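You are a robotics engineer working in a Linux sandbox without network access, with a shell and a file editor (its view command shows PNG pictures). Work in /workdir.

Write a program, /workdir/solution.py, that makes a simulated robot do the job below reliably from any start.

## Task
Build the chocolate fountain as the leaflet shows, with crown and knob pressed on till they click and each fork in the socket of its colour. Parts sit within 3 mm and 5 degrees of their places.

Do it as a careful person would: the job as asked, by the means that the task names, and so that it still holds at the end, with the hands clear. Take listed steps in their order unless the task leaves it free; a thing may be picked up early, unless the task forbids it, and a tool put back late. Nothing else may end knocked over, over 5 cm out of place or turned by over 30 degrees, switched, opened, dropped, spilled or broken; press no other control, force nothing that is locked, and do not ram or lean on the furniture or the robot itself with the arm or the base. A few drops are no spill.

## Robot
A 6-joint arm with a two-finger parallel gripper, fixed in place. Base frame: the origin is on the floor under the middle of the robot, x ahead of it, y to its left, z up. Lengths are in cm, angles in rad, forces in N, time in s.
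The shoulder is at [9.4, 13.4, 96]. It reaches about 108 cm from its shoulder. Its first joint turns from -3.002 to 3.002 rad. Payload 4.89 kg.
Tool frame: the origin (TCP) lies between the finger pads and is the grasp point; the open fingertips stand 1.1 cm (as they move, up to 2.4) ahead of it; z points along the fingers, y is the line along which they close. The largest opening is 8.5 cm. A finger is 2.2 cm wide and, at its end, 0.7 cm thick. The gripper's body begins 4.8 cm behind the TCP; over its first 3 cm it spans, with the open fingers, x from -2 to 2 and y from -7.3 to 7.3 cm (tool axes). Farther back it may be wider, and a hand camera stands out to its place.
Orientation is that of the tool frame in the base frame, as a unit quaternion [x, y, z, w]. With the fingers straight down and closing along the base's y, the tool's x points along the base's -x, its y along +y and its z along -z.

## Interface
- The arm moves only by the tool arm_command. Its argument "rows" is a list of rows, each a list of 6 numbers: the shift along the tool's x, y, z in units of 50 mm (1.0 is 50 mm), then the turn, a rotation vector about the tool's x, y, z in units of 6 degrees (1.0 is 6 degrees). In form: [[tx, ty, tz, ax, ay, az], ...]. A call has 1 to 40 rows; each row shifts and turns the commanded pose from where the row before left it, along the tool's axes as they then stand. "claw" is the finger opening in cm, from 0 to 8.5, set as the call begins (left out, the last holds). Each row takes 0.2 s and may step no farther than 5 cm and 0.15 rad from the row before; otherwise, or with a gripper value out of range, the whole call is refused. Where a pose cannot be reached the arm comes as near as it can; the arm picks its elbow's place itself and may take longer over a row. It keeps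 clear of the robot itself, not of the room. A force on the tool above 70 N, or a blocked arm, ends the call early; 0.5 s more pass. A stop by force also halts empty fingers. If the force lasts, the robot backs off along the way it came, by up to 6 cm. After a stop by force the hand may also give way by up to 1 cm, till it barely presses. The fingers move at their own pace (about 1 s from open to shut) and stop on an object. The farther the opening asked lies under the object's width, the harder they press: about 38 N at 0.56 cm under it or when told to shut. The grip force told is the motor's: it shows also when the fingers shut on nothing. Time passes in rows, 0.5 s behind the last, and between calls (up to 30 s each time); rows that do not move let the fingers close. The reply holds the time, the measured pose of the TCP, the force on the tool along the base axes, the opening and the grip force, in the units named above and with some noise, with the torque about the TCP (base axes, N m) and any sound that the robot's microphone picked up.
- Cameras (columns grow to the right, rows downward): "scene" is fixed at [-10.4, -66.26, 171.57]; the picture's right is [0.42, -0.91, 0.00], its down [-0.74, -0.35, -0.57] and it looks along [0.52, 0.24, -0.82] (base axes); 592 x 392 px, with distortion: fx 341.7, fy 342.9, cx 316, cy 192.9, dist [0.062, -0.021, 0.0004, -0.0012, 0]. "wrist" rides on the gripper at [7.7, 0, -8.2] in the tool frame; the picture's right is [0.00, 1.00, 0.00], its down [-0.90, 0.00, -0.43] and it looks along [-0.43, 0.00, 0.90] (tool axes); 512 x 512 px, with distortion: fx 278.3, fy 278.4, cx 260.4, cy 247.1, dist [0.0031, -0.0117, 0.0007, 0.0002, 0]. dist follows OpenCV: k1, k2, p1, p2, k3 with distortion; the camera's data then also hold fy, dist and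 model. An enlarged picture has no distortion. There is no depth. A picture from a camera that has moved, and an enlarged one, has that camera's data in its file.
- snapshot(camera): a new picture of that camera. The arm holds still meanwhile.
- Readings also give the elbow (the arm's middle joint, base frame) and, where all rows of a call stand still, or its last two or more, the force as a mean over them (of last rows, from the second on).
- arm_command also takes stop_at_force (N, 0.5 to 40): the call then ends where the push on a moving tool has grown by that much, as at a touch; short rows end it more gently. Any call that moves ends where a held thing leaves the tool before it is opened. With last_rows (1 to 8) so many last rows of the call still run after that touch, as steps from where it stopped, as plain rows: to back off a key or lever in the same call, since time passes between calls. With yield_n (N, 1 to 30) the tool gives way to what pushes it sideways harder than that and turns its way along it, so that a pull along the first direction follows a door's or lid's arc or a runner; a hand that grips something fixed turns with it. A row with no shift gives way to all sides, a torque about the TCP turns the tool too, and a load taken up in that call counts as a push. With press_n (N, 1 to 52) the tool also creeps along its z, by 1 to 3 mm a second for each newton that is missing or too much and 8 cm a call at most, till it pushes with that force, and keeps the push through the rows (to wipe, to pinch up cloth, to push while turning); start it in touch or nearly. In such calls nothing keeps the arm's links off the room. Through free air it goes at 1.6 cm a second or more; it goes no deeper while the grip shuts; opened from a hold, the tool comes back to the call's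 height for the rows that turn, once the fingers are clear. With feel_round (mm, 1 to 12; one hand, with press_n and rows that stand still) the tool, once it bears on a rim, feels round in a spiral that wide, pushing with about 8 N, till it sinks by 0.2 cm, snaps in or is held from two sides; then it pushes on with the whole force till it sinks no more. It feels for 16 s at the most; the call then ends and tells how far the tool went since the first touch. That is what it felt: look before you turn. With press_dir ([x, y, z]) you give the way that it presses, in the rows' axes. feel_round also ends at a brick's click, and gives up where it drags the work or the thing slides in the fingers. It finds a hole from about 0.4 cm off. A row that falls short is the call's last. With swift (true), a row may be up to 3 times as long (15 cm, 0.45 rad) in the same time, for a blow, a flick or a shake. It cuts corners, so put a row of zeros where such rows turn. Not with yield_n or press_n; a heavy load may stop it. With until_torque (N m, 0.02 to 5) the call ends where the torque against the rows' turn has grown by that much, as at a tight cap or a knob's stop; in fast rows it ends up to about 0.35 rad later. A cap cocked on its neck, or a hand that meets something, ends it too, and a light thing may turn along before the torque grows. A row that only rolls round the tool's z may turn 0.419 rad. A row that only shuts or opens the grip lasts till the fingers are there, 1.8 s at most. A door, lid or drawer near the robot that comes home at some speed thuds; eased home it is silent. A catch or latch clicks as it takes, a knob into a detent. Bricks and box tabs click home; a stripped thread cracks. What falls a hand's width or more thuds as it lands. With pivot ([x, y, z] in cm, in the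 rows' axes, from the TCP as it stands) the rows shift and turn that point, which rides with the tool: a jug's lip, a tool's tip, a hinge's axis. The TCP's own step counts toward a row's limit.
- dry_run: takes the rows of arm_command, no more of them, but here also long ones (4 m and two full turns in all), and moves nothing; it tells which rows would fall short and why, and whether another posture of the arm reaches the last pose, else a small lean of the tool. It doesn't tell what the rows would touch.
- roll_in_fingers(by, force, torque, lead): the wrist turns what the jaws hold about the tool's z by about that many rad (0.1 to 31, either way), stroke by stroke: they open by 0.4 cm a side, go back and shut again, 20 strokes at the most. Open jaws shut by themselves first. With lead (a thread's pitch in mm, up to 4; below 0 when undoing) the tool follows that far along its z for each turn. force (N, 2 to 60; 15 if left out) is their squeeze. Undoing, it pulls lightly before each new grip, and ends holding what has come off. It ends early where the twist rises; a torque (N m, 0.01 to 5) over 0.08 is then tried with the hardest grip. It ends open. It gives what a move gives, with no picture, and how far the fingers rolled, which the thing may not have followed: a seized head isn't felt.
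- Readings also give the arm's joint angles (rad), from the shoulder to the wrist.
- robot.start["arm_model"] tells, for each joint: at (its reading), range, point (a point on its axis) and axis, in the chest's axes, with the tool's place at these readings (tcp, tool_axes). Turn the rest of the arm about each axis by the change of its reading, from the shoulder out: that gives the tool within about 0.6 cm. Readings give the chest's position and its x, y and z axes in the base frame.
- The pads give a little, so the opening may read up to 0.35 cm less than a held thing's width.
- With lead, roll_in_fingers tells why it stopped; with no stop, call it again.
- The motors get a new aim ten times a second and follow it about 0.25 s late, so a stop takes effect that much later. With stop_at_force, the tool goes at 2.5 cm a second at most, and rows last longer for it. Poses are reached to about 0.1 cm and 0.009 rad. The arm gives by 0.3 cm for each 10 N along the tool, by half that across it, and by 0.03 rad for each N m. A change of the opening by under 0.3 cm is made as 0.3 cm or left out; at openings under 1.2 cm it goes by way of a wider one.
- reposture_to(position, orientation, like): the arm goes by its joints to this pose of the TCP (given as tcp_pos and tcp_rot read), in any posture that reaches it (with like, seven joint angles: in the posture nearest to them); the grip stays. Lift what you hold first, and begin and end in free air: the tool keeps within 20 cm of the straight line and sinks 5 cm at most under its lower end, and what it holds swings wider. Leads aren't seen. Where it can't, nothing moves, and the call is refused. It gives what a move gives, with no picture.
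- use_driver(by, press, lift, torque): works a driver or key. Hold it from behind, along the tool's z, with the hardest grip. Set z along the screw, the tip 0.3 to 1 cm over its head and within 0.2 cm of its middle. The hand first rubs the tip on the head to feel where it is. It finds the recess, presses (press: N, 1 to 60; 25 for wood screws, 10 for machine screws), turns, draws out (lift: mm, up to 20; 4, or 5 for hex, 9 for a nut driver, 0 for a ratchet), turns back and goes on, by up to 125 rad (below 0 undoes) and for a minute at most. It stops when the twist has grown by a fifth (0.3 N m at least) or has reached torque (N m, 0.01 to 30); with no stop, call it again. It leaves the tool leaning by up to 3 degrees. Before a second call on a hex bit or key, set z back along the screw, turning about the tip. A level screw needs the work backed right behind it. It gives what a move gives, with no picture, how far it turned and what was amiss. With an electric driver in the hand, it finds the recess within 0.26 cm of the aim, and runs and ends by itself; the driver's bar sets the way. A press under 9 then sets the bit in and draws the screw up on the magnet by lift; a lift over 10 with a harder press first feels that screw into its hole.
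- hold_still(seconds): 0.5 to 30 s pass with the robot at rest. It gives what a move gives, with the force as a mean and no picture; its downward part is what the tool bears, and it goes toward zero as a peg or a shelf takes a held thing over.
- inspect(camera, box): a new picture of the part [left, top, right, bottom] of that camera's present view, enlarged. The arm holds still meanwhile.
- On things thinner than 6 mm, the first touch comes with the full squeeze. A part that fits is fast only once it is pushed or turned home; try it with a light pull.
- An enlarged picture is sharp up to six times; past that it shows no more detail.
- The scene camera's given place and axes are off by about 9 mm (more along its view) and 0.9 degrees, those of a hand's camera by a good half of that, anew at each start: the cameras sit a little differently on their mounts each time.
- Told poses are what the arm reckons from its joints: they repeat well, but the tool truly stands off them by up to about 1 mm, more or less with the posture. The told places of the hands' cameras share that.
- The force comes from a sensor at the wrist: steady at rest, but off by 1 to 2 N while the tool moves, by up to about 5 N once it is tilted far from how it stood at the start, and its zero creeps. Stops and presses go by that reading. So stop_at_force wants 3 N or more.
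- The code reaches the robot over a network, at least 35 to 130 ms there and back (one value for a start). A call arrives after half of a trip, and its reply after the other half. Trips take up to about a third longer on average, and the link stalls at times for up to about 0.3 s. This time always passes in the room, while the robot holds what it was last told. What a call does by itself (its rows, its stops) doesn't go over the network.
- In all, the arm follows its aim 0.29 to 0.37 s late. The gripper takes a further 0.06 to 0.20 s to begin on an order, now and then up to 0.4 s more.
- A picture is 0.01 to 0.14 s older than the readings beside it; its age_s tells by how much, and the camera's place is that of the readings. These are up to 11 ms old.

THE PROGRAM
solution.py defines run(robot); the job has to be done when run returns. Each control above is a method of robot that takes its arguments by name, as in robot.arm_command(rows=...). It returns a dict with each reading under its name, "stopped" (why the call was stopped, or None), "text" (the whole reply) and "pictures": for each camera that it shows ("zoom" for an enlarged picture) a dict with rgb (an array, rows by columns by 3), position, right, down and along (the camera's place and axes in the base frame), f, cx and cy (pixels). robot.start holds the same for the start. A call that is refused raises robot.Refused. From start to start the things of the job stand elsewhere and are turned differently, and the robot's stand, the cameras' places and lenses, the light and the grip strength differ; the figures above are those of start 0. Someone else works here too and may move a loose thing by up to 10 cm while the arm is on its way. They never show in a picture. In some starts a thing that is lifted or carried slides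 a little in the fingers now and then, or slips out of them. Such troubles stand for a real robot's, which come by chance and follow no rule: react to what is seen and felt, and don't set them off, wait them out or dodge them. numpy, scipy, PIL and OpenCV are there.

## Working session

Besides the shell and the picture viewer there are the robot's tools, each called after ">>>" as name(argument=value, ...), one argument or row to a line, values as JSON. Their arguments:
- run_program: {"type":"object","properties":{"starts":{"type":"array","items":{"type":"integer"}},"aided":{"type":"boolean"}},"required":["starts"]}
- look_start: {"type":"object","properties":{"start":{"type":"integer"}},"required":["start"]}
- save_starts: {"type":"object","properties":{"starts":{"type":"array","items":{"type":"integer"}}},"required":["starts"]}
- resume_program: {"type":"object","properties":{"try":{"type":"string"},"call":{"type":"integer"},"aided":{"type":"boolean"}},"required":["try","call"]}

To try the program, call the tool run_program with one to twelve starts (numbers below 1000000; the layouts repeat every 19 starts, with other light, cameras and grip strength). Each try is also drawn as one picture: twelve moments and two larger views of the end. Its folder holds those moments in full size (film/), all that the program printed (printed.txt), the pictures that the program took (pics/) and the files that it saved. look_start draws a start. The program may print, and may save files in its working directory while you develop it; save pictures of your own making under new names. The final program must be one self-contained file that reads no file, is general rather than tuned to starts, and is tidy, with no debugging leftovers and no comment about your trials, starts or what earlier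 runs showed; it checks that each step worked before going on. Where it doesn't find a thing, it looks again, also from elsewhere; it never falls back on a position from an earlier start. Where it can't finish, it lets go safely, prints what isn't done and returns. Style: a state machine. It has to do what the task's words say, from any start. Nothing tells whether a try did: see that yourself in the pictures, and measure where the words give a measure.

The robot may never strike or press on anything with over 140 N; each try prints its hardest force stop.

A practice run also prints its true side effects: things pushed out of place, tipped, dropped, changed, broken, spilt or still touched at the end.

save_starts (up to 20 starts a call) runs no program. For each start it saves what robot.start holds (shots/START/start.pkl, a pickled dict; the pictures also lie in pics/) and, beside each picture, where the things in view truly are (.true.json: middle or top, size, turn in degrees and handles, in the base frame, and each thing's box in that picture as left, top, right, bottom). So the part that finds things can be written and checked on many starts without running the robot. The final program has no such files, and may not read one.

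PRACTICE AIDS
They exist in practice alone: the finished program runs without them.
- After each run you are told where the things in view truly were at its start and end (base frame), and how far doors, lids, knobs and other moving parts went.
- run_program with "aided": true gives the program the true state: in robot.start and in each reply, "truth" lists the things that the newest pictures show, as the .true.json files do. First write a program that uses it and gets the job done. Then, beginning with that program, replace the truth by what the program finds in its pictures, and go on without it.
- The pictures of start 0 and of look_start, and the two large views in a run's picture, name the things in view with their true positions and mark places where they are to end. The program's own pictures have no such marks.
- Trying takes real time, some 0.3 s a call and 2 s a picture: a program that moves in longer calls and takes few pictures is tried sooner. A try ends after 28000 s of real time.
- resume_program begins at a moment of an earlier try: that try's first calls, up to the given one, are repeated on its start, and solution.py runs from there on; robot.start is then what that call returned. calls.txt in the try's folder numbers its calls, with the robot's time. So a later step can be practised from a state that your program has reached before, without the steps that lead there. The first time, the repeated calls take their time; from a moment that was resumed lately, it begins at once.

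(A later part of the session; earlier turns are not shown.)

>>> run_program(
  starts=[70,72,73,74,75,76,77,78,79,80],
  aided=true,
)

```text
start 70: the program ran to its end; ended at 663 s after 379 calls; force stops 0; side effects: none; picture: runs/025_start70/film.png
truly, at the start (base frame, cm): fountain base middle [35.8, -52.5, 77.5], turned 53.0 degrees; fountain basin middle [62.0, -44.8, 75.7], turned -54.0 degrees; auger middle [16.6, -58.3, 81.0], turned -113.0 degrees; fountain column middle [20.7, -74.1, 81.1], turned 85.0 degrees; large tier middle [40.0, -80.7, 75.2], turned -40.0 degrees; medium tier middle [83.1, -31.1, 75.2], turned -19.0 degrees; small tier middle [90.5, -18.4, 75.2], turned -27.0 degrees; green dipping fork middle [60.0, -21.8, 76.0], turned -162.0 degrees; red dipping fork middle [56.2, -23.0, 76.0], turned -162.0 degrees; blue dipping fork middle [52.4, -24.2, 76.0], turned -162.0 degrees; yellow dipping fork middle [48.5, -25.5, 76.0], turned -162.0 degrees; fountain crown middle [75.3, -11.5, 75.1], turned -143.0 degrees; speed knob middle [72.2, -17.3, 74.9], turned 55.0 degrees; auger stand middle [16.6, -58.3, 75.2], turned -113.0 degrees
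truly, at the end (base frame, cm): fountain base middle [35.8, -52.5, 77.5], turned 53.0 degrees; fountain basin middle [33.7, -50.8, 80.2], turned -62.0 degrees; auger middle [33.7, -50.9, 85.6], turned 44.0 degrees; fountain column middle [33.7, -50.9, 85.9], turned 59.0 degrees; large tier middle [33.7, -50.9, 83.8], turned -31.0 degrees; medium tier middle [33.7, -50.8, 87.0], turned -62.0 degrees; small tier middle [33.7, -50.9, 90.0], turned -78.0 degrees; green dipping fork middle [44.9, -52.7, 81.7], turned -111.0 degrees; red dipping fork middle [33.5, -61.7, 81.7], turned 147.0 degrees; blue dipping fork middle [44.1, -47.6, 81.7], turned -81.0 degrees; yellow dipping fork middle [38.6, -61.0, 81.7], turned -112.0 degrees; fountain crown middle [33.7, -50.9, 93.3], turned 160.0 degrees; speed knob middle [42.0, -57.2, 76.9], turned -82.0 degrees; fork rest middle [54.2, -23.8, 74.9], turned -162.0 degrees
[193] small tier, grasp: it is not where it was seen
[379] The fountain is built.

start 72: the program ran to its end; ended at 906 s after 386 calls; force stops 0; side effects: none; picture: runs/025_start72/film.png
truly, at the start (base frame, cm): fountain base middle [47.5, -44.9, 77.5], turned -2.0 degrees; fountain basin middle [73.2, -32.4, 75.7], turned -134.0 degrees; auger middle [29.0, -62.9, 81.0], turned -136.0 degrees; fountain column middle [18.2, -58.0, 81.1], turned 127.0 degrees; large tier middle [36.9, -74.6, 75.2], turned 147.0 degrees; medium tier middle [88.6, -23.8, 75.2], turned 146.0 degrees; small tier middle [98.7, -32.3, 75.2], turned 21.0 degrees; green dipping fork middle [63.5, -15.3, 76.0], turned -119.0 degrees; red dipping fork middle [61.5, -18.8, 76.0], turned -119.0 degrees; blue dipping fork middle [59.6, -22.2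, 76.0], turned -119.0 degrees; yellow dipping fork middle [57.6, -25.8, 76.0], turned -119.0 degrees; fountain crown middle [71.5, -10.6, 75.1], turned -148.0 degrees; speed knob middle [91.9, -12.7, 74.9], turned 86.0 degrees; fork rest middle [60.7, -20.7, 74.9], turned -119.0 degrees; auger stand middle [29.0, -62.9, 75.2], turned -136.0 degrees
truly, at the end (base frame, cm): fountain base middle [47.5, -44.9, 77.5], turned -2.0 degrees; fountain basin middle [47.6, -42.3, 80.2], turned -156.0 degrees; auger middle [47.6, -42.2, 85.6], turned -18.0 degrees; fountain column middle [45.7, -45.5, 85.9], turned 149.0 degrees; large tier middle [36.9, -74.6, 75.2], turned 147.0 degrees; medium tier middle [88.6, -23.8, 75.2], turned 146.0 degrees; small tier middle [98.7, -32.3, 75.2], turned 21.0 degrees; green dipping fork middle [63.5, -15.3, 76.0], turned -119.0 degrees; red dipping fork middle [61.5, -18.8, 76.0], turned -119.0 degrees; blue dipping fork middle [59.6, -22.2, 76.0], turned -119.0 degrees; yellow dipping fork middle [57.6, -25.8, 76.0], turned -119.0 degrees; fountain crown middle [71.5, -10.6, 75.1], turned -148.0 degrees; speed knob middle [47.2, -52.7, 76.9], turned 59.0 degrees
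[126] column, carry: it slipped out of the fingers
[151] column, approach: there is no way to take it
[174] column, approach: there is no way to take it
[197] column, approach: there is no way to take it
[220] column, approach: there is no way to take it
[243] column, approach: there is no way to take it
[266] column, approach: there is no way to take it
[289] column, approach: there is no way to take it
[312] column, approach: there is no way to take it
[335] column, approach: there is no way to take it
[358] column, approach: there is no way to take it
[381] column, approach: there is no way to take it
[386] Not done: column, large tier, medium tier, small tier, crown, blue fork, green fork, yellow fork, red fork.

start 73: the program ran to its end; ended at 596 s after 361 calls; force stops 0; side effects: none; picture: runs/025_start73/film.png
truly, at the start (base frame, cm): fountain base middle [55.0, -59.2, 77.5], turned 34.0 degrees; fountain basin middle [74.0, -39.0, 75.7], turned -136.0 degrees; auger middle [33.5, -51.8, 81.0], turned -97.0 degrees; fountain column middle [19.3, -64.9, 81.1], turned 80.0 degrees; large tier middle [48.4, -84.4, 75.2], turned -22.0 degrees; medium tier middle [100.7, -39.7, 75.2], turned 169.0 degrees; small tier middle [73.0, -13.1, 75.2], turned 151.0 degrees; green dipping fork middle [63.8, -19.3, 76.0], turned -128.0 degrees; red dipping fork middle [61.3, -22.4, 76.0], turned -128.0 degrees; blue dipping fork middle [58.8, -25.6, 76.0], turned -128.0 degrees; yellow dipping fork middle [56.3, -28.8, 76.0], turned -128.0 degrees; fountain crown middle [88.6, -14.3, 75.1], turned -43.0 degrees; speed knob middle [41.9, -34.8, 74.9], turned -173.0 degrees; auger stand middle [33.5, -51.8, 75.2], turned -97.0 degrees
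truly, at the end (base frame, cm): fountain base middle [55.0, -59.2, 77.5], turned 34.0 degrees; fountain basin middle [53.5, -57.0, 80.2], turned -164.0 degrees; auger middle [53.5, -56.9, 85.6], turned 31.0 degrees; fountain column middle [53.5, -57.0, 85.9], turned 35.0 degrees; large tier middle [53.5, -57.0, 83.8], turned -7.0 degrees; medium tier middle [53.5, -57.0, 87.0], turned 131.0 degrees; small tier middle [53.5, -57.0, 90.0], turned 115.0 degrees; green dipping fork middle [63.4, -62.4, 81.7], turned 140.0 degrees; red dipping fork middle [49.7, -67.2, 81.7], turned 128.0 degrees; blue dipping fork middle [64.3, -57.5, 81.7], turned -50.0 degrees; yellow dipping fork middle [54.7, -68.2, 81.7], turned 118.0 degrees; fountain crown middle [53.5, -57.0, 93.3], turned -80.0 degrees; speed knob middle [59.3, -65.7, 76.9], turned 141.0 degrees; auger stand middle [33.5, -51.8, 75.2], turned -97.0 degrees
[361] The fountain is built.

start 74: the program ran to its end; ended at 901 s after 509 calls; force stops 0; side effects: none; picture: runs/025_start74/film.png
truly, at the start (base frame, cm): fountain base middle [54.8, -51.1, 77.5], turned 11.0 degrees; fountain basin middle [79.8, -34.4, 75.7], turned -134.0 degrees; auger middle [29.8, -62.5, 81.0], turned -146.0 degrees; fountain column middle [24.4, -68.4, 81.1], turned -105.0 degrees; large tier middle [40.9, -76.7, 75.2], turned 106.0 degrees; medium tier middle [93.9, -14.9, 75.2], turned -37.0 degrees; small tier middle [79.0, -7.9, 75.2], turned 114.0 degrees; green dipping fork middle [67.4, -13.4, 76.0], turned -135.0 degrees; red dipping fork middle [64.6, -16.3, 76.0], turned -135.0 degrees; blue dipping fork middle [61.8, -19.1, 76.0], turned -135.0 degrees; yellow dipping fork middle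 [58.9, -22.1, 76.0], turned -135.0 degrees; fountain crown middle [103.4, -34.9, 75.1], turned 172.0 degrees; speed knob middle [83.9, -0.9, 74.9], turned -127.0 degrees; fork rest middle [63.3, -17.9, 74.9], turned -135.0 degrees
truly, at the end (base frame, cm): fountain base middle [54.8, -51.1, 77.5], turned 11.0 degrees; fountain basin middle [54.3, -48.4, 80.2], turned -154.0 degrees; auger middle [54.3, -48.4, 85.6], turned 5.0 degrees; fountain column middle [54.3, -48.5, 85.9], turned -105.0 degrees; large tier middle [54.2, -48.5, 83.8], turned 118.0 degrees; medium tier middle [54.3, -48.6, 87.0], turned -79.0 degrees; small tier middle [54.3, -48.5, 90.0], turned 70.0 degrees; green dipping fork middle [61.3, -57.3, 81.7], turned 30.0 degrees; red dipping fork middle [46.8, -56.5, 81.7], turned 117.0 degrees; blue dipping fork middle [64.2, -53.0, 81.7], turned -53.0 degrees; yellow dipping fork middle [51.2, -59.4, 81.7], turned 146.0 degrees; fountain crown middle [54.3, -48.5, 93.3], turned 104.0 degrees; speed knob middle [56.4, -58.7, 76.9], turned -175.0 degrees
[221] crown, carry: it slipped out of the fingers
[254] crown, grasp: it is not where it was seen
[349] green fork, carry: it slipped out of the fingers
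[402] green fork, verify: it is not seen on its seat
[509] The fountain is built.

start 75: the program ran to its end; ended at 726 s after 394 calls; force stops 0; side effects: none; picture: runs/025_start75/film.png
truly, at the start (base frame, cm): fountain base middle [47.5, -48.1, 77.5], turned -140.0 degrees; fountain basin middle [68.8, -36.0, 75.7], turned -125.0 degrees; auger middle [22.2, -44.0, 81.0], turned -131.0 degrees; fountain column middle [11.4, -72.7, 81.1], turned 71.0 degrees; large tier middle [35.9, -66.6, 75.2], turned -110.0 degrees; medium tier middle [75.4, -9.2, 75.2], turned -115.0 degrees; small tier middle [92.4, -17.3, 75.2], turned -70.0 degrees; green dipping fork middle [63.4, -12.5, 76.0], turned -137.0 degrees; red dipping fork middle [60.5, -15.2, 76.0], turned -137.0 degrees; blue dipping fork middle [57.6, -17.9, 76.0], turned -137.0 degrees; yellow dipping fork middle [54.6, -20.8, 76.0], turned -137.0 degrees; fountain crown middle [65.2, -3.8, 75.1], turned -112.0 degrees; speed knob middle [46.4, -27.3, 74.9], turned -166.0 degrees; fork rest middle [59.1, -16.8, 74.9], turned -137.0 degrees; auger stand middle [22.2, -44.0, 75.2], turned -131.0 degrees
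truly, at the end (base frame, cm): fountain base middle [47.5, -48.1, 77.5], turned -140.0 degrees; fountain basin middle [49.2, -50.2, 80.2], turned -147.0 degrees; auger middle [49.2, -50.2, 85.6], turned -148.0 degrees; fountain column middle [49.3, -50.3, 85.9], turned 100.0 degrees; large tier middle [49.3, -50.3, 83.8], turned -88.0 degrees; medium tier middle [49.3, -50.3, 87.0], turned -153.0 degrees; small tier middle [49.3, -50.3, 90.0], turned -110.0 degrees; green dipping fork middle [38.8, -45.8, 81.7], turned 76.0 degrees; red dipping fork middle [51.9, -39.7, 81.7], turned -26.0 degrees; blue dipping fork middle [38.4, -51.0, 81.7], turned 130.0 degrees; yellow dipping fork middle [46.8, -39.2, 81.7], turned -36.0 degrees; fountain crown middle [49.3, -50.3, 93.3], turned 168.0 degrees; speed knob middle [42.5, -42.2, 76.9], turned 143.0 degrees
[75] basin, carry: it slipped out of the fingers
[394] The fountain is built.

start 76: the program ran to its end; ended at 773 s after 454 calls; force stops 0; side effects: none; picture: runs/025_start76/film.png
truly, at the start (base frame, cm): fountain base middle [48.3, -46.9, 77.5], turned 46.0 degrees; fountain basin middle [71.4, -37.4, 75.7], turned -136.0 degrees; auger middle [32.6, -62.2, 81.0], turned -110.0 degrees; fountain column middle [25.1, -51.2, 81.1], turned -26.0 degrees; large tier middle [25.1, -76.8, 75.2], turned 97.0 degrees; medium tier middle [80.1, -24.2, 75.2], turned 143.0 degrees; small tier middle [90.4, -17.3, 75.2], turned -31.0 degrees; green dipping fork middle [60.3, -12.3, 76.0], turned -114.0 degrees; red dipping fork middle [58.6, -16.0, 76.0], turned -114.0 degrees; blue dipping fork middle [57.0, -19.6, 76.0], turned -114.0 degrees; yellow dipping fork middle [55.3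, -23.4, 76.0], turned -114.0 degrees; fountain crown middle [75.5, -13.3, 75.1], turned -142.0 degrees; speed knob middle [34.3, -32.7, 74.9], turned -149.0 degrees; fork rest middle [57.9, -18.0, 74.9], turned -114.0 degrees
truly, at the end (base frame, cm): fountain base middle [48.3, -46.9, 77.5], turned 46.0 degrees; fountain basin middle [46.4, -45.0, 80.2], turned -162.0 degrees; auger middle [46.4, -45.0, 85.6], turned 28.0 degrees; fountain column middle [46.4, -45.1, 85.9], turned 47.0 degrees; large tier middle [46.5, -45.0, 83.8], turned 127.0 degrees; medium tier middle [46.5, -45.1, 87.0], turned 112.0 degrees; small tier middle [46.5, -45.1, 90.0], turned -75.0 degrees; green dipping fork middle [57.3, -48.3, 81.7], turned -178.0 degrees; red dipping fork middle [44.9, -55.9, 81.7], turned 167.0 degrees; blue dipping fork middle [57.1, -43.2, 81.7], turned -90.0 degrees; yellow dipping fork middle [50.0, -55.8, 81.7], turned 158.0 degrees; fountain crown middle [46.4, -45.1, 93.3], turned 177.0 degrees; speed knob middle [53.9, -52.4, 76.9], turned -158.0 degrees
[39] knob, grasp: it is not where it was seen
[109] basin, carry: it slipped out of the fingers
[370] yellow fork, carry: it slipped out of the fingers
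[454] The fountain is built.

start 77: the program ran to its end; ended at 585 s after 345 calls; force stops 0; side effects: none; picture: runs/025_start77/film.png
truly, at the start (base frame, cm): fountain base middle [50.0, -42.8, 77.5], turned 135.0 degrees; fountain basin middle [70.3, -30.1, 75.7], turned -146.0 degrees; auger middle [35.4, -52.6, 81.0], turned -118.0 degrees; fountain column middle [33.3, -37.4, 81.1], turned 40.0 degrees; large tier middle [40.9, -71.8, 75.2], turned 33.0 degrees; medium tier middle [89.8, -26.2, 75.2], turned 46.0 degrees; small tier middle [62.9, -7.7, 75.2], turned -120.0 degrees; green dipping fork middle [50.5, -14.7, 76.0], turned -136.0 degrees; red dipping fork middle [47.6, -17.5, 76.0], turned -136.0 degrees; blue dipping fork middle [44.7, -20.3, 76.0], turned -136.0 degrees; yellow dipping fork middle [41.8, -23.2, 76.0], turned -136.0 degrees; fountain crown middle [78.7, 0.3, 75.1], turned -165.0 degrees; speed knob middle [69.3, 3.3, 74.9], turned -68.0 degrees; fork rest middle [46.3, -19.1, 74.9], turned -136.0 degrees
truly, at the end (base frame, cm): fountain base middle [50.0, -42.8, 77.5], turned 135.0 degrees; fountain basin middle [48.2, -44.8, 80.2], turned -161.0 degrees; auger middle [48.1, -44.8, 85.6], turned 133.0 degrees; fountain column middle [48.1, -44.7, 85.9], turned -100.0 degrees; large tier middle [48.1, -44.7, 83.8], turned 50.0 degrees; medium tier middle [48.2, -44.7, 87.0], turned 21.0 degrees; small tier middle [48.1, -44.8, 90.0], turned -155.0 degrees; green dipping fork middle [51.5, -34.0, 81.7], turned -64.0 degrees; red dipping fork middle [58.8, -46.5, 81.7], turned 162.0 degrees; blue dipping fork middle [46.4, -34.0, 81.7], turned -50.0 degrees; yellow dipping fork middle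 [58.8, -41.4, 81.7], turned -60.0 degrees; fountain crown middle [48.1, -44.7, 93.3], turned 150.0 degrees; speed knob middle [55.6, -37.4, 76.9], turned -143.0 degrees; auger stand middle [35.4, -52.6, 75.2], turned -118.0 degrees
[345] The fountain is built.

start 78: the program ran to its end; ended at 592 s after 347 calls; force stops 0; side effects: none; picture: runs/025_start78/film.png
truly, at the start (base frame, cm): fountain base middle [54.2, -41.9, 77.5], turned -30.0 degrees; fountain basin middle [72.3, -28.2, 75.7], turned -133.0 degrees; auger middle [32.7, -46.2, 81.0], turned -114.0 degrees; fountain column middle [24.5, -57.3, 81.1], turned 165.0 degrees; large tier middle [43.1, -62.3, 75.2], turned -139.0 degrees; medium tier middle [88.0, -20.3, 75.2], turned -155.0 degrees; small tier middle [96.8, -3.2, 75.2], turned 112.0 degrees; green dipping fork middle [68.9, -9.7, 76.0], turned -133.0 degrees; red dipping fork middle [66.2, -12.6, 76.0], turned -133.0 degrees; blue dipping fork middle [63.5, -15.5, 76.0], turned -133.0 degrees; yellow dipping fork middle [60.6, -18.6, 76.0], turned -133.0 degrees; fountain crown middle [93.4, 8.4, 75.1], turned 50.0 degrees; speed knob middle [45.7, -21.6, 74.9], turned 70.0 degrees
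truly, at the end (base frame, cm): fountain base middle [54.2, -41.9, 77.5], turned -30.0 degrees; fountain basin middle [55.6, -39.5, 80.2], turned -145.0 degrees; auger middle [55.5, -39.6, 85.6], turned -41.0 degrees; fountain column middle [55.6, -39.6, 85.9], turned -148.0 degrees; large tier middle [55.5, -39.7, 83.8], turned -118.0 degrees; medium tier middle [55.6, -39.7, 87.0], turned 175.0 degrees; small tier middle [55.5, -39.7, 90.0], turned 71.0 degrees; green dipping fork middle [55.1, -50.9, 81.7], turned 166.0 degrees; red dipping fork middle [44.6, -40.8, 81.7], turned 87.0 degrees; blue dipping fork middle [60.0, -49.5, 81.7], turned 166.0 degrees; yellow dipping fork middle [46.1, -45.8, 81.7], turned 145.0 degrees; fountain crown middle [55.6, -39.6, 93.3], turned 0.0 degrees; speed knob middle [50.3, -48.7, 76.9], turned 51.0 degrees; auger stand middle [32.7, -46.2, 75.2], turned -114.0 degrees
[347] The fountain is built.

start 79: the program ran to its end; ended at 787 s after 469 calls; force stops 0; side effects: none; picture: runs/025_start79/film.png
truly, at the start (base frame, cm): fountain base middle [41.3, -55.8, 77.5], turned -135.0 degrees; fountain basin middle [69.1, -46.5, 75.7], turned -113.0 degrees; auger middle [27.8, -66.3, 81.0], turned -99.0 degrees; fountain column middle [23.1, -76.0, 81.1], turned -39.0 degrees; large tier middle [50.0, -84.5, 75.2], turned 167.0 degrees; medium tier middle [83.0, -33.5, 75.2], turned -90.0 degrees; small tier middle [97.9, -24.2, 75.2], turned 2.0 degrees; green dipping fork middle [58.3, -26.5, 76.0], turned -156.0 degrees; red dipping fork middle [54.6, -28.1, 76.0], turned -156.0 degrees; blue dipping fork middle [51.0, -29.8, 76.0], turned -156.0 degrees; yellow dipping fork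 middle [47.2, -31.5, 76.0], turned -156.0 degrees; fountain crown middle [67.9, -10.5, 75.1], turned 4.0 degrees; speed knob middle [80.4, -7.8, 74.9], turned 146.0 degrees
truly, at the end (base frame, cm): fountain base middle [41.4, -55.8, 77.5], turned -135.0 degrees; fountain basin middle [43.3, -57.7, 80.2], turned -137.0 degrees; auger middle [43.3, -57.7, 85.6], turned -133.0 degrees; fountain column middle [43.3, -57.7, 85.9], turned -134.0 degrees; large tier middle [43.4, -57.7, 83.8], turned 176.0 degrees; medium tier middle [43.4, -57.8, 87.0], turned -125.0 degrees; small tier middle [43.4, -57.8, 90.0], turned -42.0 degrees; green dipping fork middle [32.4, -54.2, 81.7], turned 40.0 degrees; red dipping fork middle [44.9, -46.9, 81.7], turned -28.0 degrees; blue dipping fork middle [32.6, -59.4, 81.7], turned 137.0 degrees; yellow dipping fork middle [39.8, -46.9, 81.7], turned -21.0 degrees; fountain crown middle [43.3, -57.7, 93.3], turned -40.0 degrees; speed knob middle [35.8, -50.3, 76.9], turned 73.0 degrees; fork rest middle [52.9, -29.1, 74.9], turned -156.0 degrees
[298] yellow fork, approach: it is not where it was seen
[327] yellow fork, approach: it is not where it was seen
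[356] yellow fork, approach: it is not where it was seen
[385] yellow fork, approach: it is not where it was seen
[469] The fountain is built.

start 80: the program ran to its end; ended at 1103 s after 654 calls; force stops 0; side effects: none; picture: runs/025_start80/film.png
truly, at the start (base frame, cm): fountain base middle [36.4, -58.6, 77.5], turned 138.0 degrees; fountain basin middle [67.2, -45.6, 75.7], turned -133.0 degrees; auger middle [25.4, -71.4, 81.0], turned -108.0 degrees; fountain column middle [13.3, -87.7, 81.1], turned 10.0 degrees; large tier middle [34.4, -86.8, 75.2], turned 76.0 degrees; medium tier middle [85.2, -17.2, 75.2], turned 4.0 degrees; small tier middle [60.5, -20.9, 75.2], turned -81.0 degrees; green dipping fork middle [54.3, -33.8, 76.0], turned -125.0 degrees; red dipping fork middle [52.0, -37.1, 76.0], turned -125.0 degrees; blue dipping fork middle [49.7, -40.4, 76.0], turned -125.0 degrees; yellow dipping fork middle [47.3, -43.7, 76.0], turned -125.0 degrees; fountain crown middle [78.8, -38.7, 75.1], turned 50.0 degrees; speed knob middle [94.8, -51.7, 74.9], turned -169.0 degrees; fork rest middle [50.9, -38.9, 74.9], turned -125.0 degrees
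truly, at the end (base frame, cm): fountain base middle [36.4, -58.6, 77.5], turned 138.0 degrees; fountain basin middle [34.6, -60.6, 80.2], turned -146.0 degrees; fountain column middle [34.6, -60.7, 85.9], turned -102.0 degrees; large tier middle [34.5, -60.7, 83.8], turned 76.0 degrees; medium tier middle [34.5, -60.6, 87.0], turned -42.0 degrees; small tier middle [34.5, -60.7, 90.0], turned -132.0 degrees; green dipping fork middle [37.5, -49.8, 81.7], turned -46.0 degrees; red dipping fork middle [45.4, -61.8, 81.7], turned -87.0 degrees; blue dipping fork middle [32.4, -50.0, 81.7], turned -7.0 degrees; yellow dipping fork middle [45.1, -56.8, 81.7], turned -88.0 degrees; fountain crown middle [34.6, -60.7, 93.3], turned 93.0 degrees; speed knob middle [41.6, -52.9, 76.9], turned 173.0 degrees; fork rest middle [51.1, -38.7, 74.9], turned -125.0 degrees
[177] medium tier, carry: it slipped out of the fingers
[260] crown, carry: it slipped out of the fingers
[285] crown, examine: it is not where it was seen
[419] red fork, approach: it is not where it was seen
[448] red fork, approach: it is not where it was seen
[477] red fork, approach: it is not where it was seen
[506] red fork, approach: it is not where it was seen
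[535] red fork, approach: it is not where it was seen
[564] red fork, approach: it is not where it was seen
[593] red fork, approach: it is not where it was seen
[654] The fountain is built.
```

```bash
cd /workdir && cat build.sh && wc -l src/*.py && ls runs | tail -15
```

```text
#!/bin/sh
# ./build.sh [dbg [drop list]]
cd /workdir; cat src/a_head.py src/b_shapes.py src/b_things.py src/c_arm.py src/d_vision.py src/e_search.py src/f_plan.py src/g_job.py > solution.py
[ "$1" = dbg ] && sed "s/#DROP#/$2/" src/dbg.py >> solution.py
python3 -c "import ast;ast.parse(open('/workdir/solution.py').read())"; wc -l solution.py
  114 src/a_head.py
  108 src/b_shapes.py
  142 src/b_things.py
  251 src/c_arm.py
  210 src/d_vision.py
   79 src/dbg.py
  267 src/e_search.py
  245 src/f_plan.py
  435 src/g_job.py
 1851 total
023_start56
023_start57
024_start48
024_start54
024_start58
025_start70
025_start72
025_start73
025_start74
025_start75
025_start76
025_start77
025_start78
025_start79
025_start80
```

```bash
cd /workdir && cat src/g_job.py
```

```text
# ---------------------------------------------------------------- the job

class State(Enum):
    SURVEY = auto()     # picture the whole table
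    CALIBRATE = auto()  # find the base, and correct the camera's mount on it
    MAP = auto()        # find the loose parts
    CHOOSE = auto()     # pick the leaflet's next step
    APPROACH = auto()   # look at the part from close by
    GRASP = auto()
    SET_DOWN = auto()   # put a fallen part into a pose from which it can be fitted
    CARRY = auto()
    ALIGN = auto()      # measure the part in the fingers, and the base under it
    FIT = auto()
    PRESS = auto()
    VERIFY = auto()
    RECOVER = auto()    # get clear after a trouble
    SEARCH = auto()     # look round for a part that isn't where it should be
    EXAMINE = auto()    # see how a part has come to rest
    PUT_BACK = auto()
    INSPECT = auto()    # look over the finished fountain
    PARK = auto()
    DONE = auto()


class Job:
    MOST_TROUBLES = 12  # for each part
    MOST_PRESSES = 3    # without a click
    MOST_SURVEYS = 3    # in a row that miss what is needed
    HINTED = 0.4        # the least support of a match that is worth a closer look when a part is lost
    GLIMPSED = 0.48     # the same when it has not been touched
    SEEN = 0.55         # the least support of a match that is believed

    def __init__(self, robot):
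        self.robot, self.arm, self.scene = robot, Arm(robot), Scene()
        self.camera = Camera(robot, self.arm)
        self.pictures, self.vain_surveys = [], 0
        self.part = self.plan = None
        self.held = None  # the part's pose in the tool frame while the fingers have it
        self.failed_grasps, self.clicked, self.askew = [], set(), []
        self.troubles, self.presses, self.refits = Counter(), Counter(), 0

    def run(self):
        state = State.SURVEY
        while state is not State.DONE:
            try:
                state = getattr(self, state.name.lower())()
            except (Trouble, self.robot.Refused) as trouble:
                print(f"{self.part.name if self.part else 'table'}, {state.name.lower()}: {trouble}")
                self.troubles[self.part] += 1
                beyond_help = state is State.PARK or self.troubles[self.part] > self.MOST_TROUBLES + 3
                state = State.DONE if beyond_help else State.RECOVER
        missing = [part.name for part in LEAFLET_ORDER if part not in self.scene.fitted or part in self.askew
                   or part.press_width and part not in self.clicked]
        print(f"Not done: {', '.join(missing)}." if missing else "The fountain is built.")

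    # ------------------------------------------------------------ helpers

    def carried_balls(self, opening, held):
        balls = hand_balls(opening)
        return balls if held is None else np.vstack([balls, carry_balls(held[None], self.part.balls)[0]])

    def room(self):
        if self.scene.base is None:
            return Room([(*WORKPLACE[0], WORKPLACE[1], TABLE + 27)], [])
        return self.scene.room(None if self.held is None else self.part)

    def route_to(self, goal):
        return self.room().route(self.arm.aim, goal, self.carried_balls(self.arm.width, self.held))

    def go(self, goal):
        self.arm.travel(self.route_to(goal))

    def look_round(self, tools, take):
        """A picture from each of the poses that the arm can get to."""
        if self.arm.opening < OPEN - 0.1:
            self.arm.set_fingers(OPEN)
        pictures = []
        for tool in tools:
            path = self.route_to(tool)
            if path is not None and self.arm.reaches(path):
                self.arm.travel(path)
                pictures.append(take())
        if not pictures:
            raise Trouble("there is no place to look from")
        return pictures

    def look_at_part(self, reach):
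        """Measures the loose part from where the hand is; returns how far it lies from where it was believed to."""
        part, believed = self.part, self.scene.loose[self.part]
        picture = self.camera.close(part.hull(believed), reach + 0.5)
        match = fit_resting([picture], part, believed, reach, self.scene.bodies(part))
        if match.support < self.SEEN:
            raise Trouble("it is not where it was seen")
        self.scene.put(part, face_window(picture, match.at) if part is COLUMN else match.at)
        return distance(part.middle(match.at), part.middle(believed))

    def grasp_pose(self):
        return self.scene.loose[self.part] @ inverse(self.plan.held)

    def over(self, seat, held, margin):
        """The tool's pose that holds the part that far over where it begins to slide on."""
        return shifted(seat, UP * (self.part.entry + margin)) @ inverse(held)

    def make_plan(self):
        """Chooses the cheapest grasp with which the robot can run the whole way to the part's end."""
        room, at = self.scene.room(self.part), self.scene.loose[self.part]
        for plan in plans_for(self.scene, self.part, self.failed_grasps):
            grasp, load = at @ inverse(plan.held), self.carried_balls(plan.width, plan.held)
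            there = self.route_to(shifted(grasp, UP * plan.lead_in))
            onwards = room.route(shifted(grasp, UP * 3), self.over(plan.end, plan.held, 3), load)
            if there and onwards and self.arm.reaches([*there, grasp, *onwards, plan.end @ inverse(plan.held)]):
                self.plan = plan
                return
        raise Trouble("there is no way to take it")

    def check_grip(self):
        if self.arm.width < 0.12:
            raise Trouble("the fingers are empty")

    def lift_clear(self, least=3.0):
        """Goes straight up till the hand and its load are free of everything, as far as the arm reaches."""
        room, balls = self.room(), self.carried_balls(self.arm.width, self.held)
        tools = [shifted(self.arm.aim, UP * height) for height in np.arange(least, 21.0)]
        tools = [tool for tool, reach in zip(tools, solve_arm(tools)[0]) if reach > -0.05]
        if tools:
            free = room.arm_gaps(tools, balls).min(1) > 0.5
            self.arm.travel(straight(self.arm.aim, tools[free.argmax()], 1.2))

    def lower(self, goal):
        """Feels the held part down to the tool's goal, circling where it meets a rim; returns whether it got there."""
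        arm, overshoot = self.arm, 0.0 if self.part.let_go else 0.3
        for _ in range(3):
            below = pose((*arm.aim[:2, 3], goal[2, 3] - overshoot), goal[:3, :3])
            if not arm.feel(below, 5, 0.25) or arm.tool[2, 3] < goal[2, 3] + 0.3:
                return True
            arm.feel_round()
            self.check_grip()
            if arm.tool[2, 3] < goal[2, 3] + 0.35:
                return True
        return False

    def release(self):
        self.held = None
        self.arm.set_fingers(opening_for(self.arm.width))
        self.arm.rise(self.part.height - self.part.grip + 2)

    def fit_seated(self, pictures, part):
        return fit_seated(pictures, part, self.scene.seat(part), self.scene.bodies(part))

    def is_seated(self, part, match):
        off = distance(part.middle(match.at), part.middle(self.scene.seat(part)))
        return match.support >= self.SEEN and off < 0.45 and slant(match.at) < 0.08

    def needs_pressing(self):
        return self.part.press_width and self.part not in self.clicked and self.presses[self.part] < self.MOST_PRESSES

    def note_fitted(self):
        self.scene.loose.pop(self.part, None)
        self.scene.fitted[self.part] = inverse(self.scene.base) @ self.scene.seat(self.part)
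        return State.CHOOSE

    # ------------------------------------------------------------ states

    def survey(self):
        if self.vain_surveys >= self.MOST_SURVEYS:
            print(f"The {self.part.name if self.part else 'base'} is nowhere to be seen.")
            return State.PARK
        self.lift_clear()
        self.pictures = self.look_round(survey_poses(self.vain_surveys), self.camera.wide)
        self.vain_surveys += 1
        return State.MAP if self.scene.sockets else State.CALIBRATE

    def calibrate(self):
        scene = self.scene
        sightings = [(picture, spot_base(picture)) for picture in self.pictures]
        sightings = [(picture, match) for picture, match in sightings if match.support > 0.62 and match.points > 500]
        if not sightings:
            return State.SURVEY
        best = max((match for _, match in sightings), key=lambda match: match.support * match.points).at
        scene.base = upright((*best[:2, 3], TABLE), bearing(best[:3, 0]))
        scene.survey_furniture(self.pictures)
        rim = apply(scene.base, circle(11, 0, 12) + BASE_MIDDLE)
        pictures = self.look_round(viewpoints(scene.room(), rim.mean(0), 34, 4), lambda: self.camera.close(rim, 2))
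        close = [(picture, sight_base(picture, scene.base, 2.4)) for picture in pictures]
        close = [(picture, match) for picture, match in close if match.support > 0.65]
        if len(close) < 2:
            return State.SURVEY
        scene.base = calibrate(self.camera, sightings + close, scene.base)
        scene.sockets = match_sockets([picture for picture, _ in close], scene.base)
        scene.survey_furniture(self.pictures)
        return State.MAP

    def map(self):
        view = self.scene.top_view(self.pictures, *WORKPLACE)
        for part in SEARCH_ORDER:
            if part not in self.scene.fitted:
                match = self.scene.find(view, part, 0.85 if self.troubles[part] else self.GLIMPSED)
                if match.support >= (self.HINTED if self.troubles[part] else self.GLIMPSED):
                    self.scene.put(part, match.at)
        return State.CHOOSE

    def choose(self):
        to_do = [part for part in LEAFLET_ORDER if part not in self.scene.fitted]
        if not to_do:
            return State.INSPECT
        self.part = to_do[0]
        unseen = [part for part in to_do if part not in self.scene.loose]
        # A tall part that has not been seen could be knocked over.
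        if self.part in unseen or {AUGER, COLUMN} & set(unseen):
            return State.SURVEY
        self.vain_surveys = 0
        laid_out = self.part in FORKS or slant(self.scene.loose[self.part]) == 0
        return State.APPROACH if laid_out and not self.troubles[self.part] else State.EXAMINE

    def approach(self):
        self.make_plan()
        hovers = [shifted(self.grasp_pose(), UP * (self.plan.lead_in + height)) for height in (5, 3, 1)]
        hover = next(tool for tool in hovers if solve_arm([tool])[0][0] > 0)
        self.go(hover)
        self.arm.set_fingers(max(opening_for(self.plan.width), 6.0))
        self.look_at_part(1.0)
        return State.GRASP

    def grasp(self):
        arm, part = self.arm, self.part
        self.make_plan()
        width, lead_in = self.plan.width, self.plan.lead_in
        arm.set_fingers(opening_for(width))
        self.go(shifted(self.grasp_pose(), UP * lead_in))
        if self.look_at_part(0.6) > 0.3:
            raise Trouble("it is moving")
        goal = self.grasp_pose()
        arm.settle(shifted(goal, UP * lead_in))
        self.failed_grasps.append(goal)
        if arm.feel(goal, 5, 0.5) and arm.tool[2, 3] > goal[2, 3] + 0.3:
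            raise Trouble("the fingers meet something on their way down")
        arm.set_fingers(0)
        if not max(width - 0.5, 0.12) < arm.width < width + (0.7 if part is COLUMN else 0.4):
            raise Trouble("the fingers have not closed on it")
        self.failed_grasps.pop()
        self.held, self.refits = inverse(arm.tool) @ self.scene.loose[part], 0
        if not self.plan.fits:
            return State.SET_DOWN
        if not part.grip_radius:
            self.held[1, 3] -= apply(self.held, UP * part.grip)[1]
        return State.CARRY

    def set_down(self):
        arm, goal = self.arm, self.plan.end @ inverse(self.held)
        self.lift_clear()
        self.go(shifted(goal, UP * 2))
        arm.feel(goal, 5, 0.5)
        self.check_grip()
        self.scene.loose[self.part], self.held = self.plan.end, None
        arm.set_fingers(opening_for(arm.width + 1))
        arm.travel(straight(arm.aim, arm.aim @ pose(-UP * 8), 0.6))
        arm.wait(1.5)
        return State.SEARCH

    def carry(self):
        self.lift_clear(5.5)
        goal, load = self.over(self.plan.end, self.held, 3), self.carried_balls(self.arm.width, self.held)
        self.arm.travel(self.room().low_route(self.arm.aim, goal, load))
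        return State.ALIGN

    def align(self):
        arm, part, scene = self.arm, self.part, self.scene
        self.check_grip()
        self.follow_base()
        for _ in range(3):
            expected = arm.tool @ self.held
            picture = self.camera.close(part.hull(expected), 1.0 + 0.15 * part.height)
            match = fit_held(picture, part, expected, ())
            if match.support < self.SEEN:
                raise Trouble("it can't be made out in the fingers")
            self.held = inverse(arm.tool) @ match.at
            self.choose_turn()
            goal = self.over(self.plan.end, self.held, 0.8)
            if distance(match.at[:3, 3], expected[:3, 3]) < 0.5 and slant(match.at) < 0.03:
                break
            self.go(shifted(goal, UP))
        self.go(shifted(goal, UP * 0.5))
        arm.settle(goal)
        return State.FIT

    def follow_base(self):
        """Checks that the base still stands where it did, and corrects its pose if it has been moved."""
        scene, picture = self.scene, self.camera.wide()
        others = [*scene.bodies(self.part)[1:], (self.part.shapes, self.arm.tool @ self.held)]
        slack, seat = [0.3, 0.3, 0, 0, 0, 0.03], scene.seat(self.part)
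        match = refine([picture], BASE, scene.base, scene.base, slack, others)
        if match.support < 0.45 and match.points > 150:
            ranges = {0: span(10, 0.25), 1: span(10, 0.25), 5: span(0.4, 0.04)}
            match = locate([picture], BASE, scene.base, scene.base, ranges, slack, others)
        change = match.at @ inverse(scene.base)
        if match.support > 0.6 and match.points > 150 and distance((change @ seat)[:3, 3], seat[:3, 3]) > 0.25:
            scene.base, self.plan.end = match.at, change @ self.plan.end

    def choose_turn(self):
        """Keeps the planned turn of the seat if the hand still gets there, else takes the next best."""
        part, room, planned = self.part, self.room(), self.plan.end
        seats = [seat for _, seat in seat_turns(room, part, self.scene.seat(part), self.held)]
        seats.sort(key=lambda seat: not np.allclose(seat, planned, atol=0.01))
        for seat in [*seats[:8], planned]:
            path = self.route_to(self.over(seat, self.held, 1.5))
            if path and self.arm.reaches([*path, seat @ inverse(self.held)]):
                self.plan.end = seat
                return
        raise Trouble("the hand can't get to the seat with it")

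    def fit(self):
        self.arm.sounds.clear()
        self.clicked.discard(self.part)
        goal = shifted(self.plan.end, UP * self.part.let_go) @ inverse(self.held)
        if not self.lower(goal):
            raise Trouble("it does not go down onto its seat")
        self.check_grip()
        self.scene.loose[self.part] = self.plan.end
        self.release()
        return State.PRESS if self.part.press_width else State.VERIFY

    def press(self):
        arm, part = self.arm, self.part
        top = apply(self.scene.seat(part), UP * part.height)
        rotations = [attitude(heading, tilt) for tilt in (0, 0.15) for heading in HEADINGS]
        tools = [pose(top - rotation[:, 2] * tip_reach(part.press_width), rotation) for rotation in rotations]
        costs = self.scene.room(part).crowding(tools, part.press_width, 3) + 200 * np.array([1 + tool[2, 2] for tool in tools])
        tool = tools[np.argmin(costs + np.abs(solve_arm(tools)[1][:, 5] - solve_arm([arm.aim])[1][0, 5]))]
        arm.set_fingers(part.press_width)
        self.go(shifted(tool, UP * 2))
        arm.settle(shifted(tool, UP * 1.2))
        for force in (6, 12, 18, 26, 34):
            if "snap" not in arm.sounds:
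                arm.feel(shifted(tool, -UP * 1.2), force, 0.06)
        self.presses[part] += 1
        if "snap" in arm.sounds:
            self.clicked.add(part)
        arm.travel(straight(arm.aim, shifted(tool, UP * 4), 1.5))
        if self.needs_pressing():
            raise Trouble("it has not clicked")
        arm.set_fingers(opening_for(part.width))
        return State.VERIFY

    def verify(self):
        part, seat = self.part, self.scene.seat(self.part)
        self.arm.wait(1.0)
        if not self.is_seated(part, self.fit_seated([self.camera.close(part.hull(seat), 1.0)], part)):
            raise Trouble("it is not seen on its seat")
        return self.note_fitted()

    def recover(self):
        arm, part, give_up = self.arm, self.part, self.troubles[self.part] >= self.MOST_TROUBLES
        arm.wait(1.5)
        if self.held is not None and arm.width > 0.12:
            self.refits += 1
            spent = give_up or self.refits > 2 or not self.plan.fits
            return State.PUT_BACK if spent else State.CARRY
        if self.held is not None:
            self.scene.loose[part], self.held = upright((*part.middle(arm.tool @ self.held)[:2], TABLE)), None
        if part is None:
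            return State.PARK if give_up else State.SURVEY
        if arm.opening < opening_for(arm.width):
            arm.set_fingers(opening_for(arm.width))
        self.lift_clear()
        return State.PARK if give_up else State.SEARCH if part in self.scene.loose else State.SURVEY

    def search(self):
        part, scene, seat = self.part, self.scene, self.scene.seat(self.part)
        last_seen = part.middle(scene.loose[part])
        pictures = self.look_round(viewpoints(scene.room(), last_seen, 38, 3), self.camera.wide)
        del scene.loose[part]
        match = scene.find(scene.top_view(pictures, last_seen, 24), part, 0.85)
        if distance(last_seen[:2], seat[:2, 3]) < 8:
            seated, stuck = self.fit_seated(pictures, part), fit_stuck(pictures, part, seat, scene.bodies(part))
            match = stuck if stuck.support > match.support else match
            if self.is_seated(part, seated) and seated.support > match.support - 0.05:
                scene.loose[part] = seated.at
                return State.PRESS if self.needs_pressing() else self.note_fitted()
        if match.support < self.HINTED:
            return State.SURVEY
        scene.put(part, match.at)
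        return State.EXAMINE

    def examine(self):
        part, scene = self.part, self.scene
        found = scene.loose[part]
        tools = viewpoints(scene.room(), part.middle(found), 22 + part.height, 4)
        pictures = self.look_round(tools, lambda: self.camera.close(part.hull(found), 1.5))
        match = fit_any_way(pictures, part, found, scene.bodies(part))
        middle = part.middle(match.at)
        possible = scene.vacant(middle, part) or distance(middle[:2], scene.seat(part)[:2, 3]) < 3
        if match.support < self.GLIMPSED or not possible:
            scene.mistaken[part] = part.middle(scene.loose.pop(part))
            raise Trouble("it is not where it was seen")
        scene.put(part, match.at)
        return State.APPROACH

    def put_back(self):
        """Sets the part down where it came from or, with no way there, on whatever is under the hand."""
        arm, goal = self.arm, self.scene.loose[self.part] @ inverse(self.held)
        self.lift_clear()
        path = self.route_to(shifted(goal, UP * 3))
        if path:
            arm.travel(path)
            self.lower(goal)
        else:
            arm.feel(shifted(arm.aim, UP * (TABLE - arm.aim[2, 3])), 5, 0.5)
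        self.scene.loose[self.part] = arm.tool @ self.held
        self.release()
        return State.PARK if self.troubles[self.part] >= self.MOST_TROUBLES else State.SEARCH

    def inspect(self):
        """The auger and the column are out of sight by now."""
        scene = self.scene
        hull = np.vstack([part.hull(at) for part, at in scene.places().items()])
        tools = viewpoints(scene.room(), apply(scene.base, (4, 0, 10)), 36, 3)
        pictures = self.look_round(tools, lambda: self.camera.close(hull, 1))
        matches = {part: self.fit_seated(pictures, part) for part in LEAFLET_ORDER if part not in (AUGER, COLUMN)}
        self.askew = [part for part, match in matches.items() if match.points > 100 and not self.is_seated(part, match)]
        for part in self.askew:
            if part in (KNOB, CROWN, *FORKS):  # the others lie under parts that are fitted
                self.part, scene.loose[part] = part, scene.base @ scene.fitted.pop(part)
                raise Trouble("it has left its seat")
        return State.PARK

    def park(self):
        self.lift_clear()
        self.look_round(survey_poses(0)[1:2], lambda: None)
        return State.DONE


def run(robot):
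    Job(robot).run()
```

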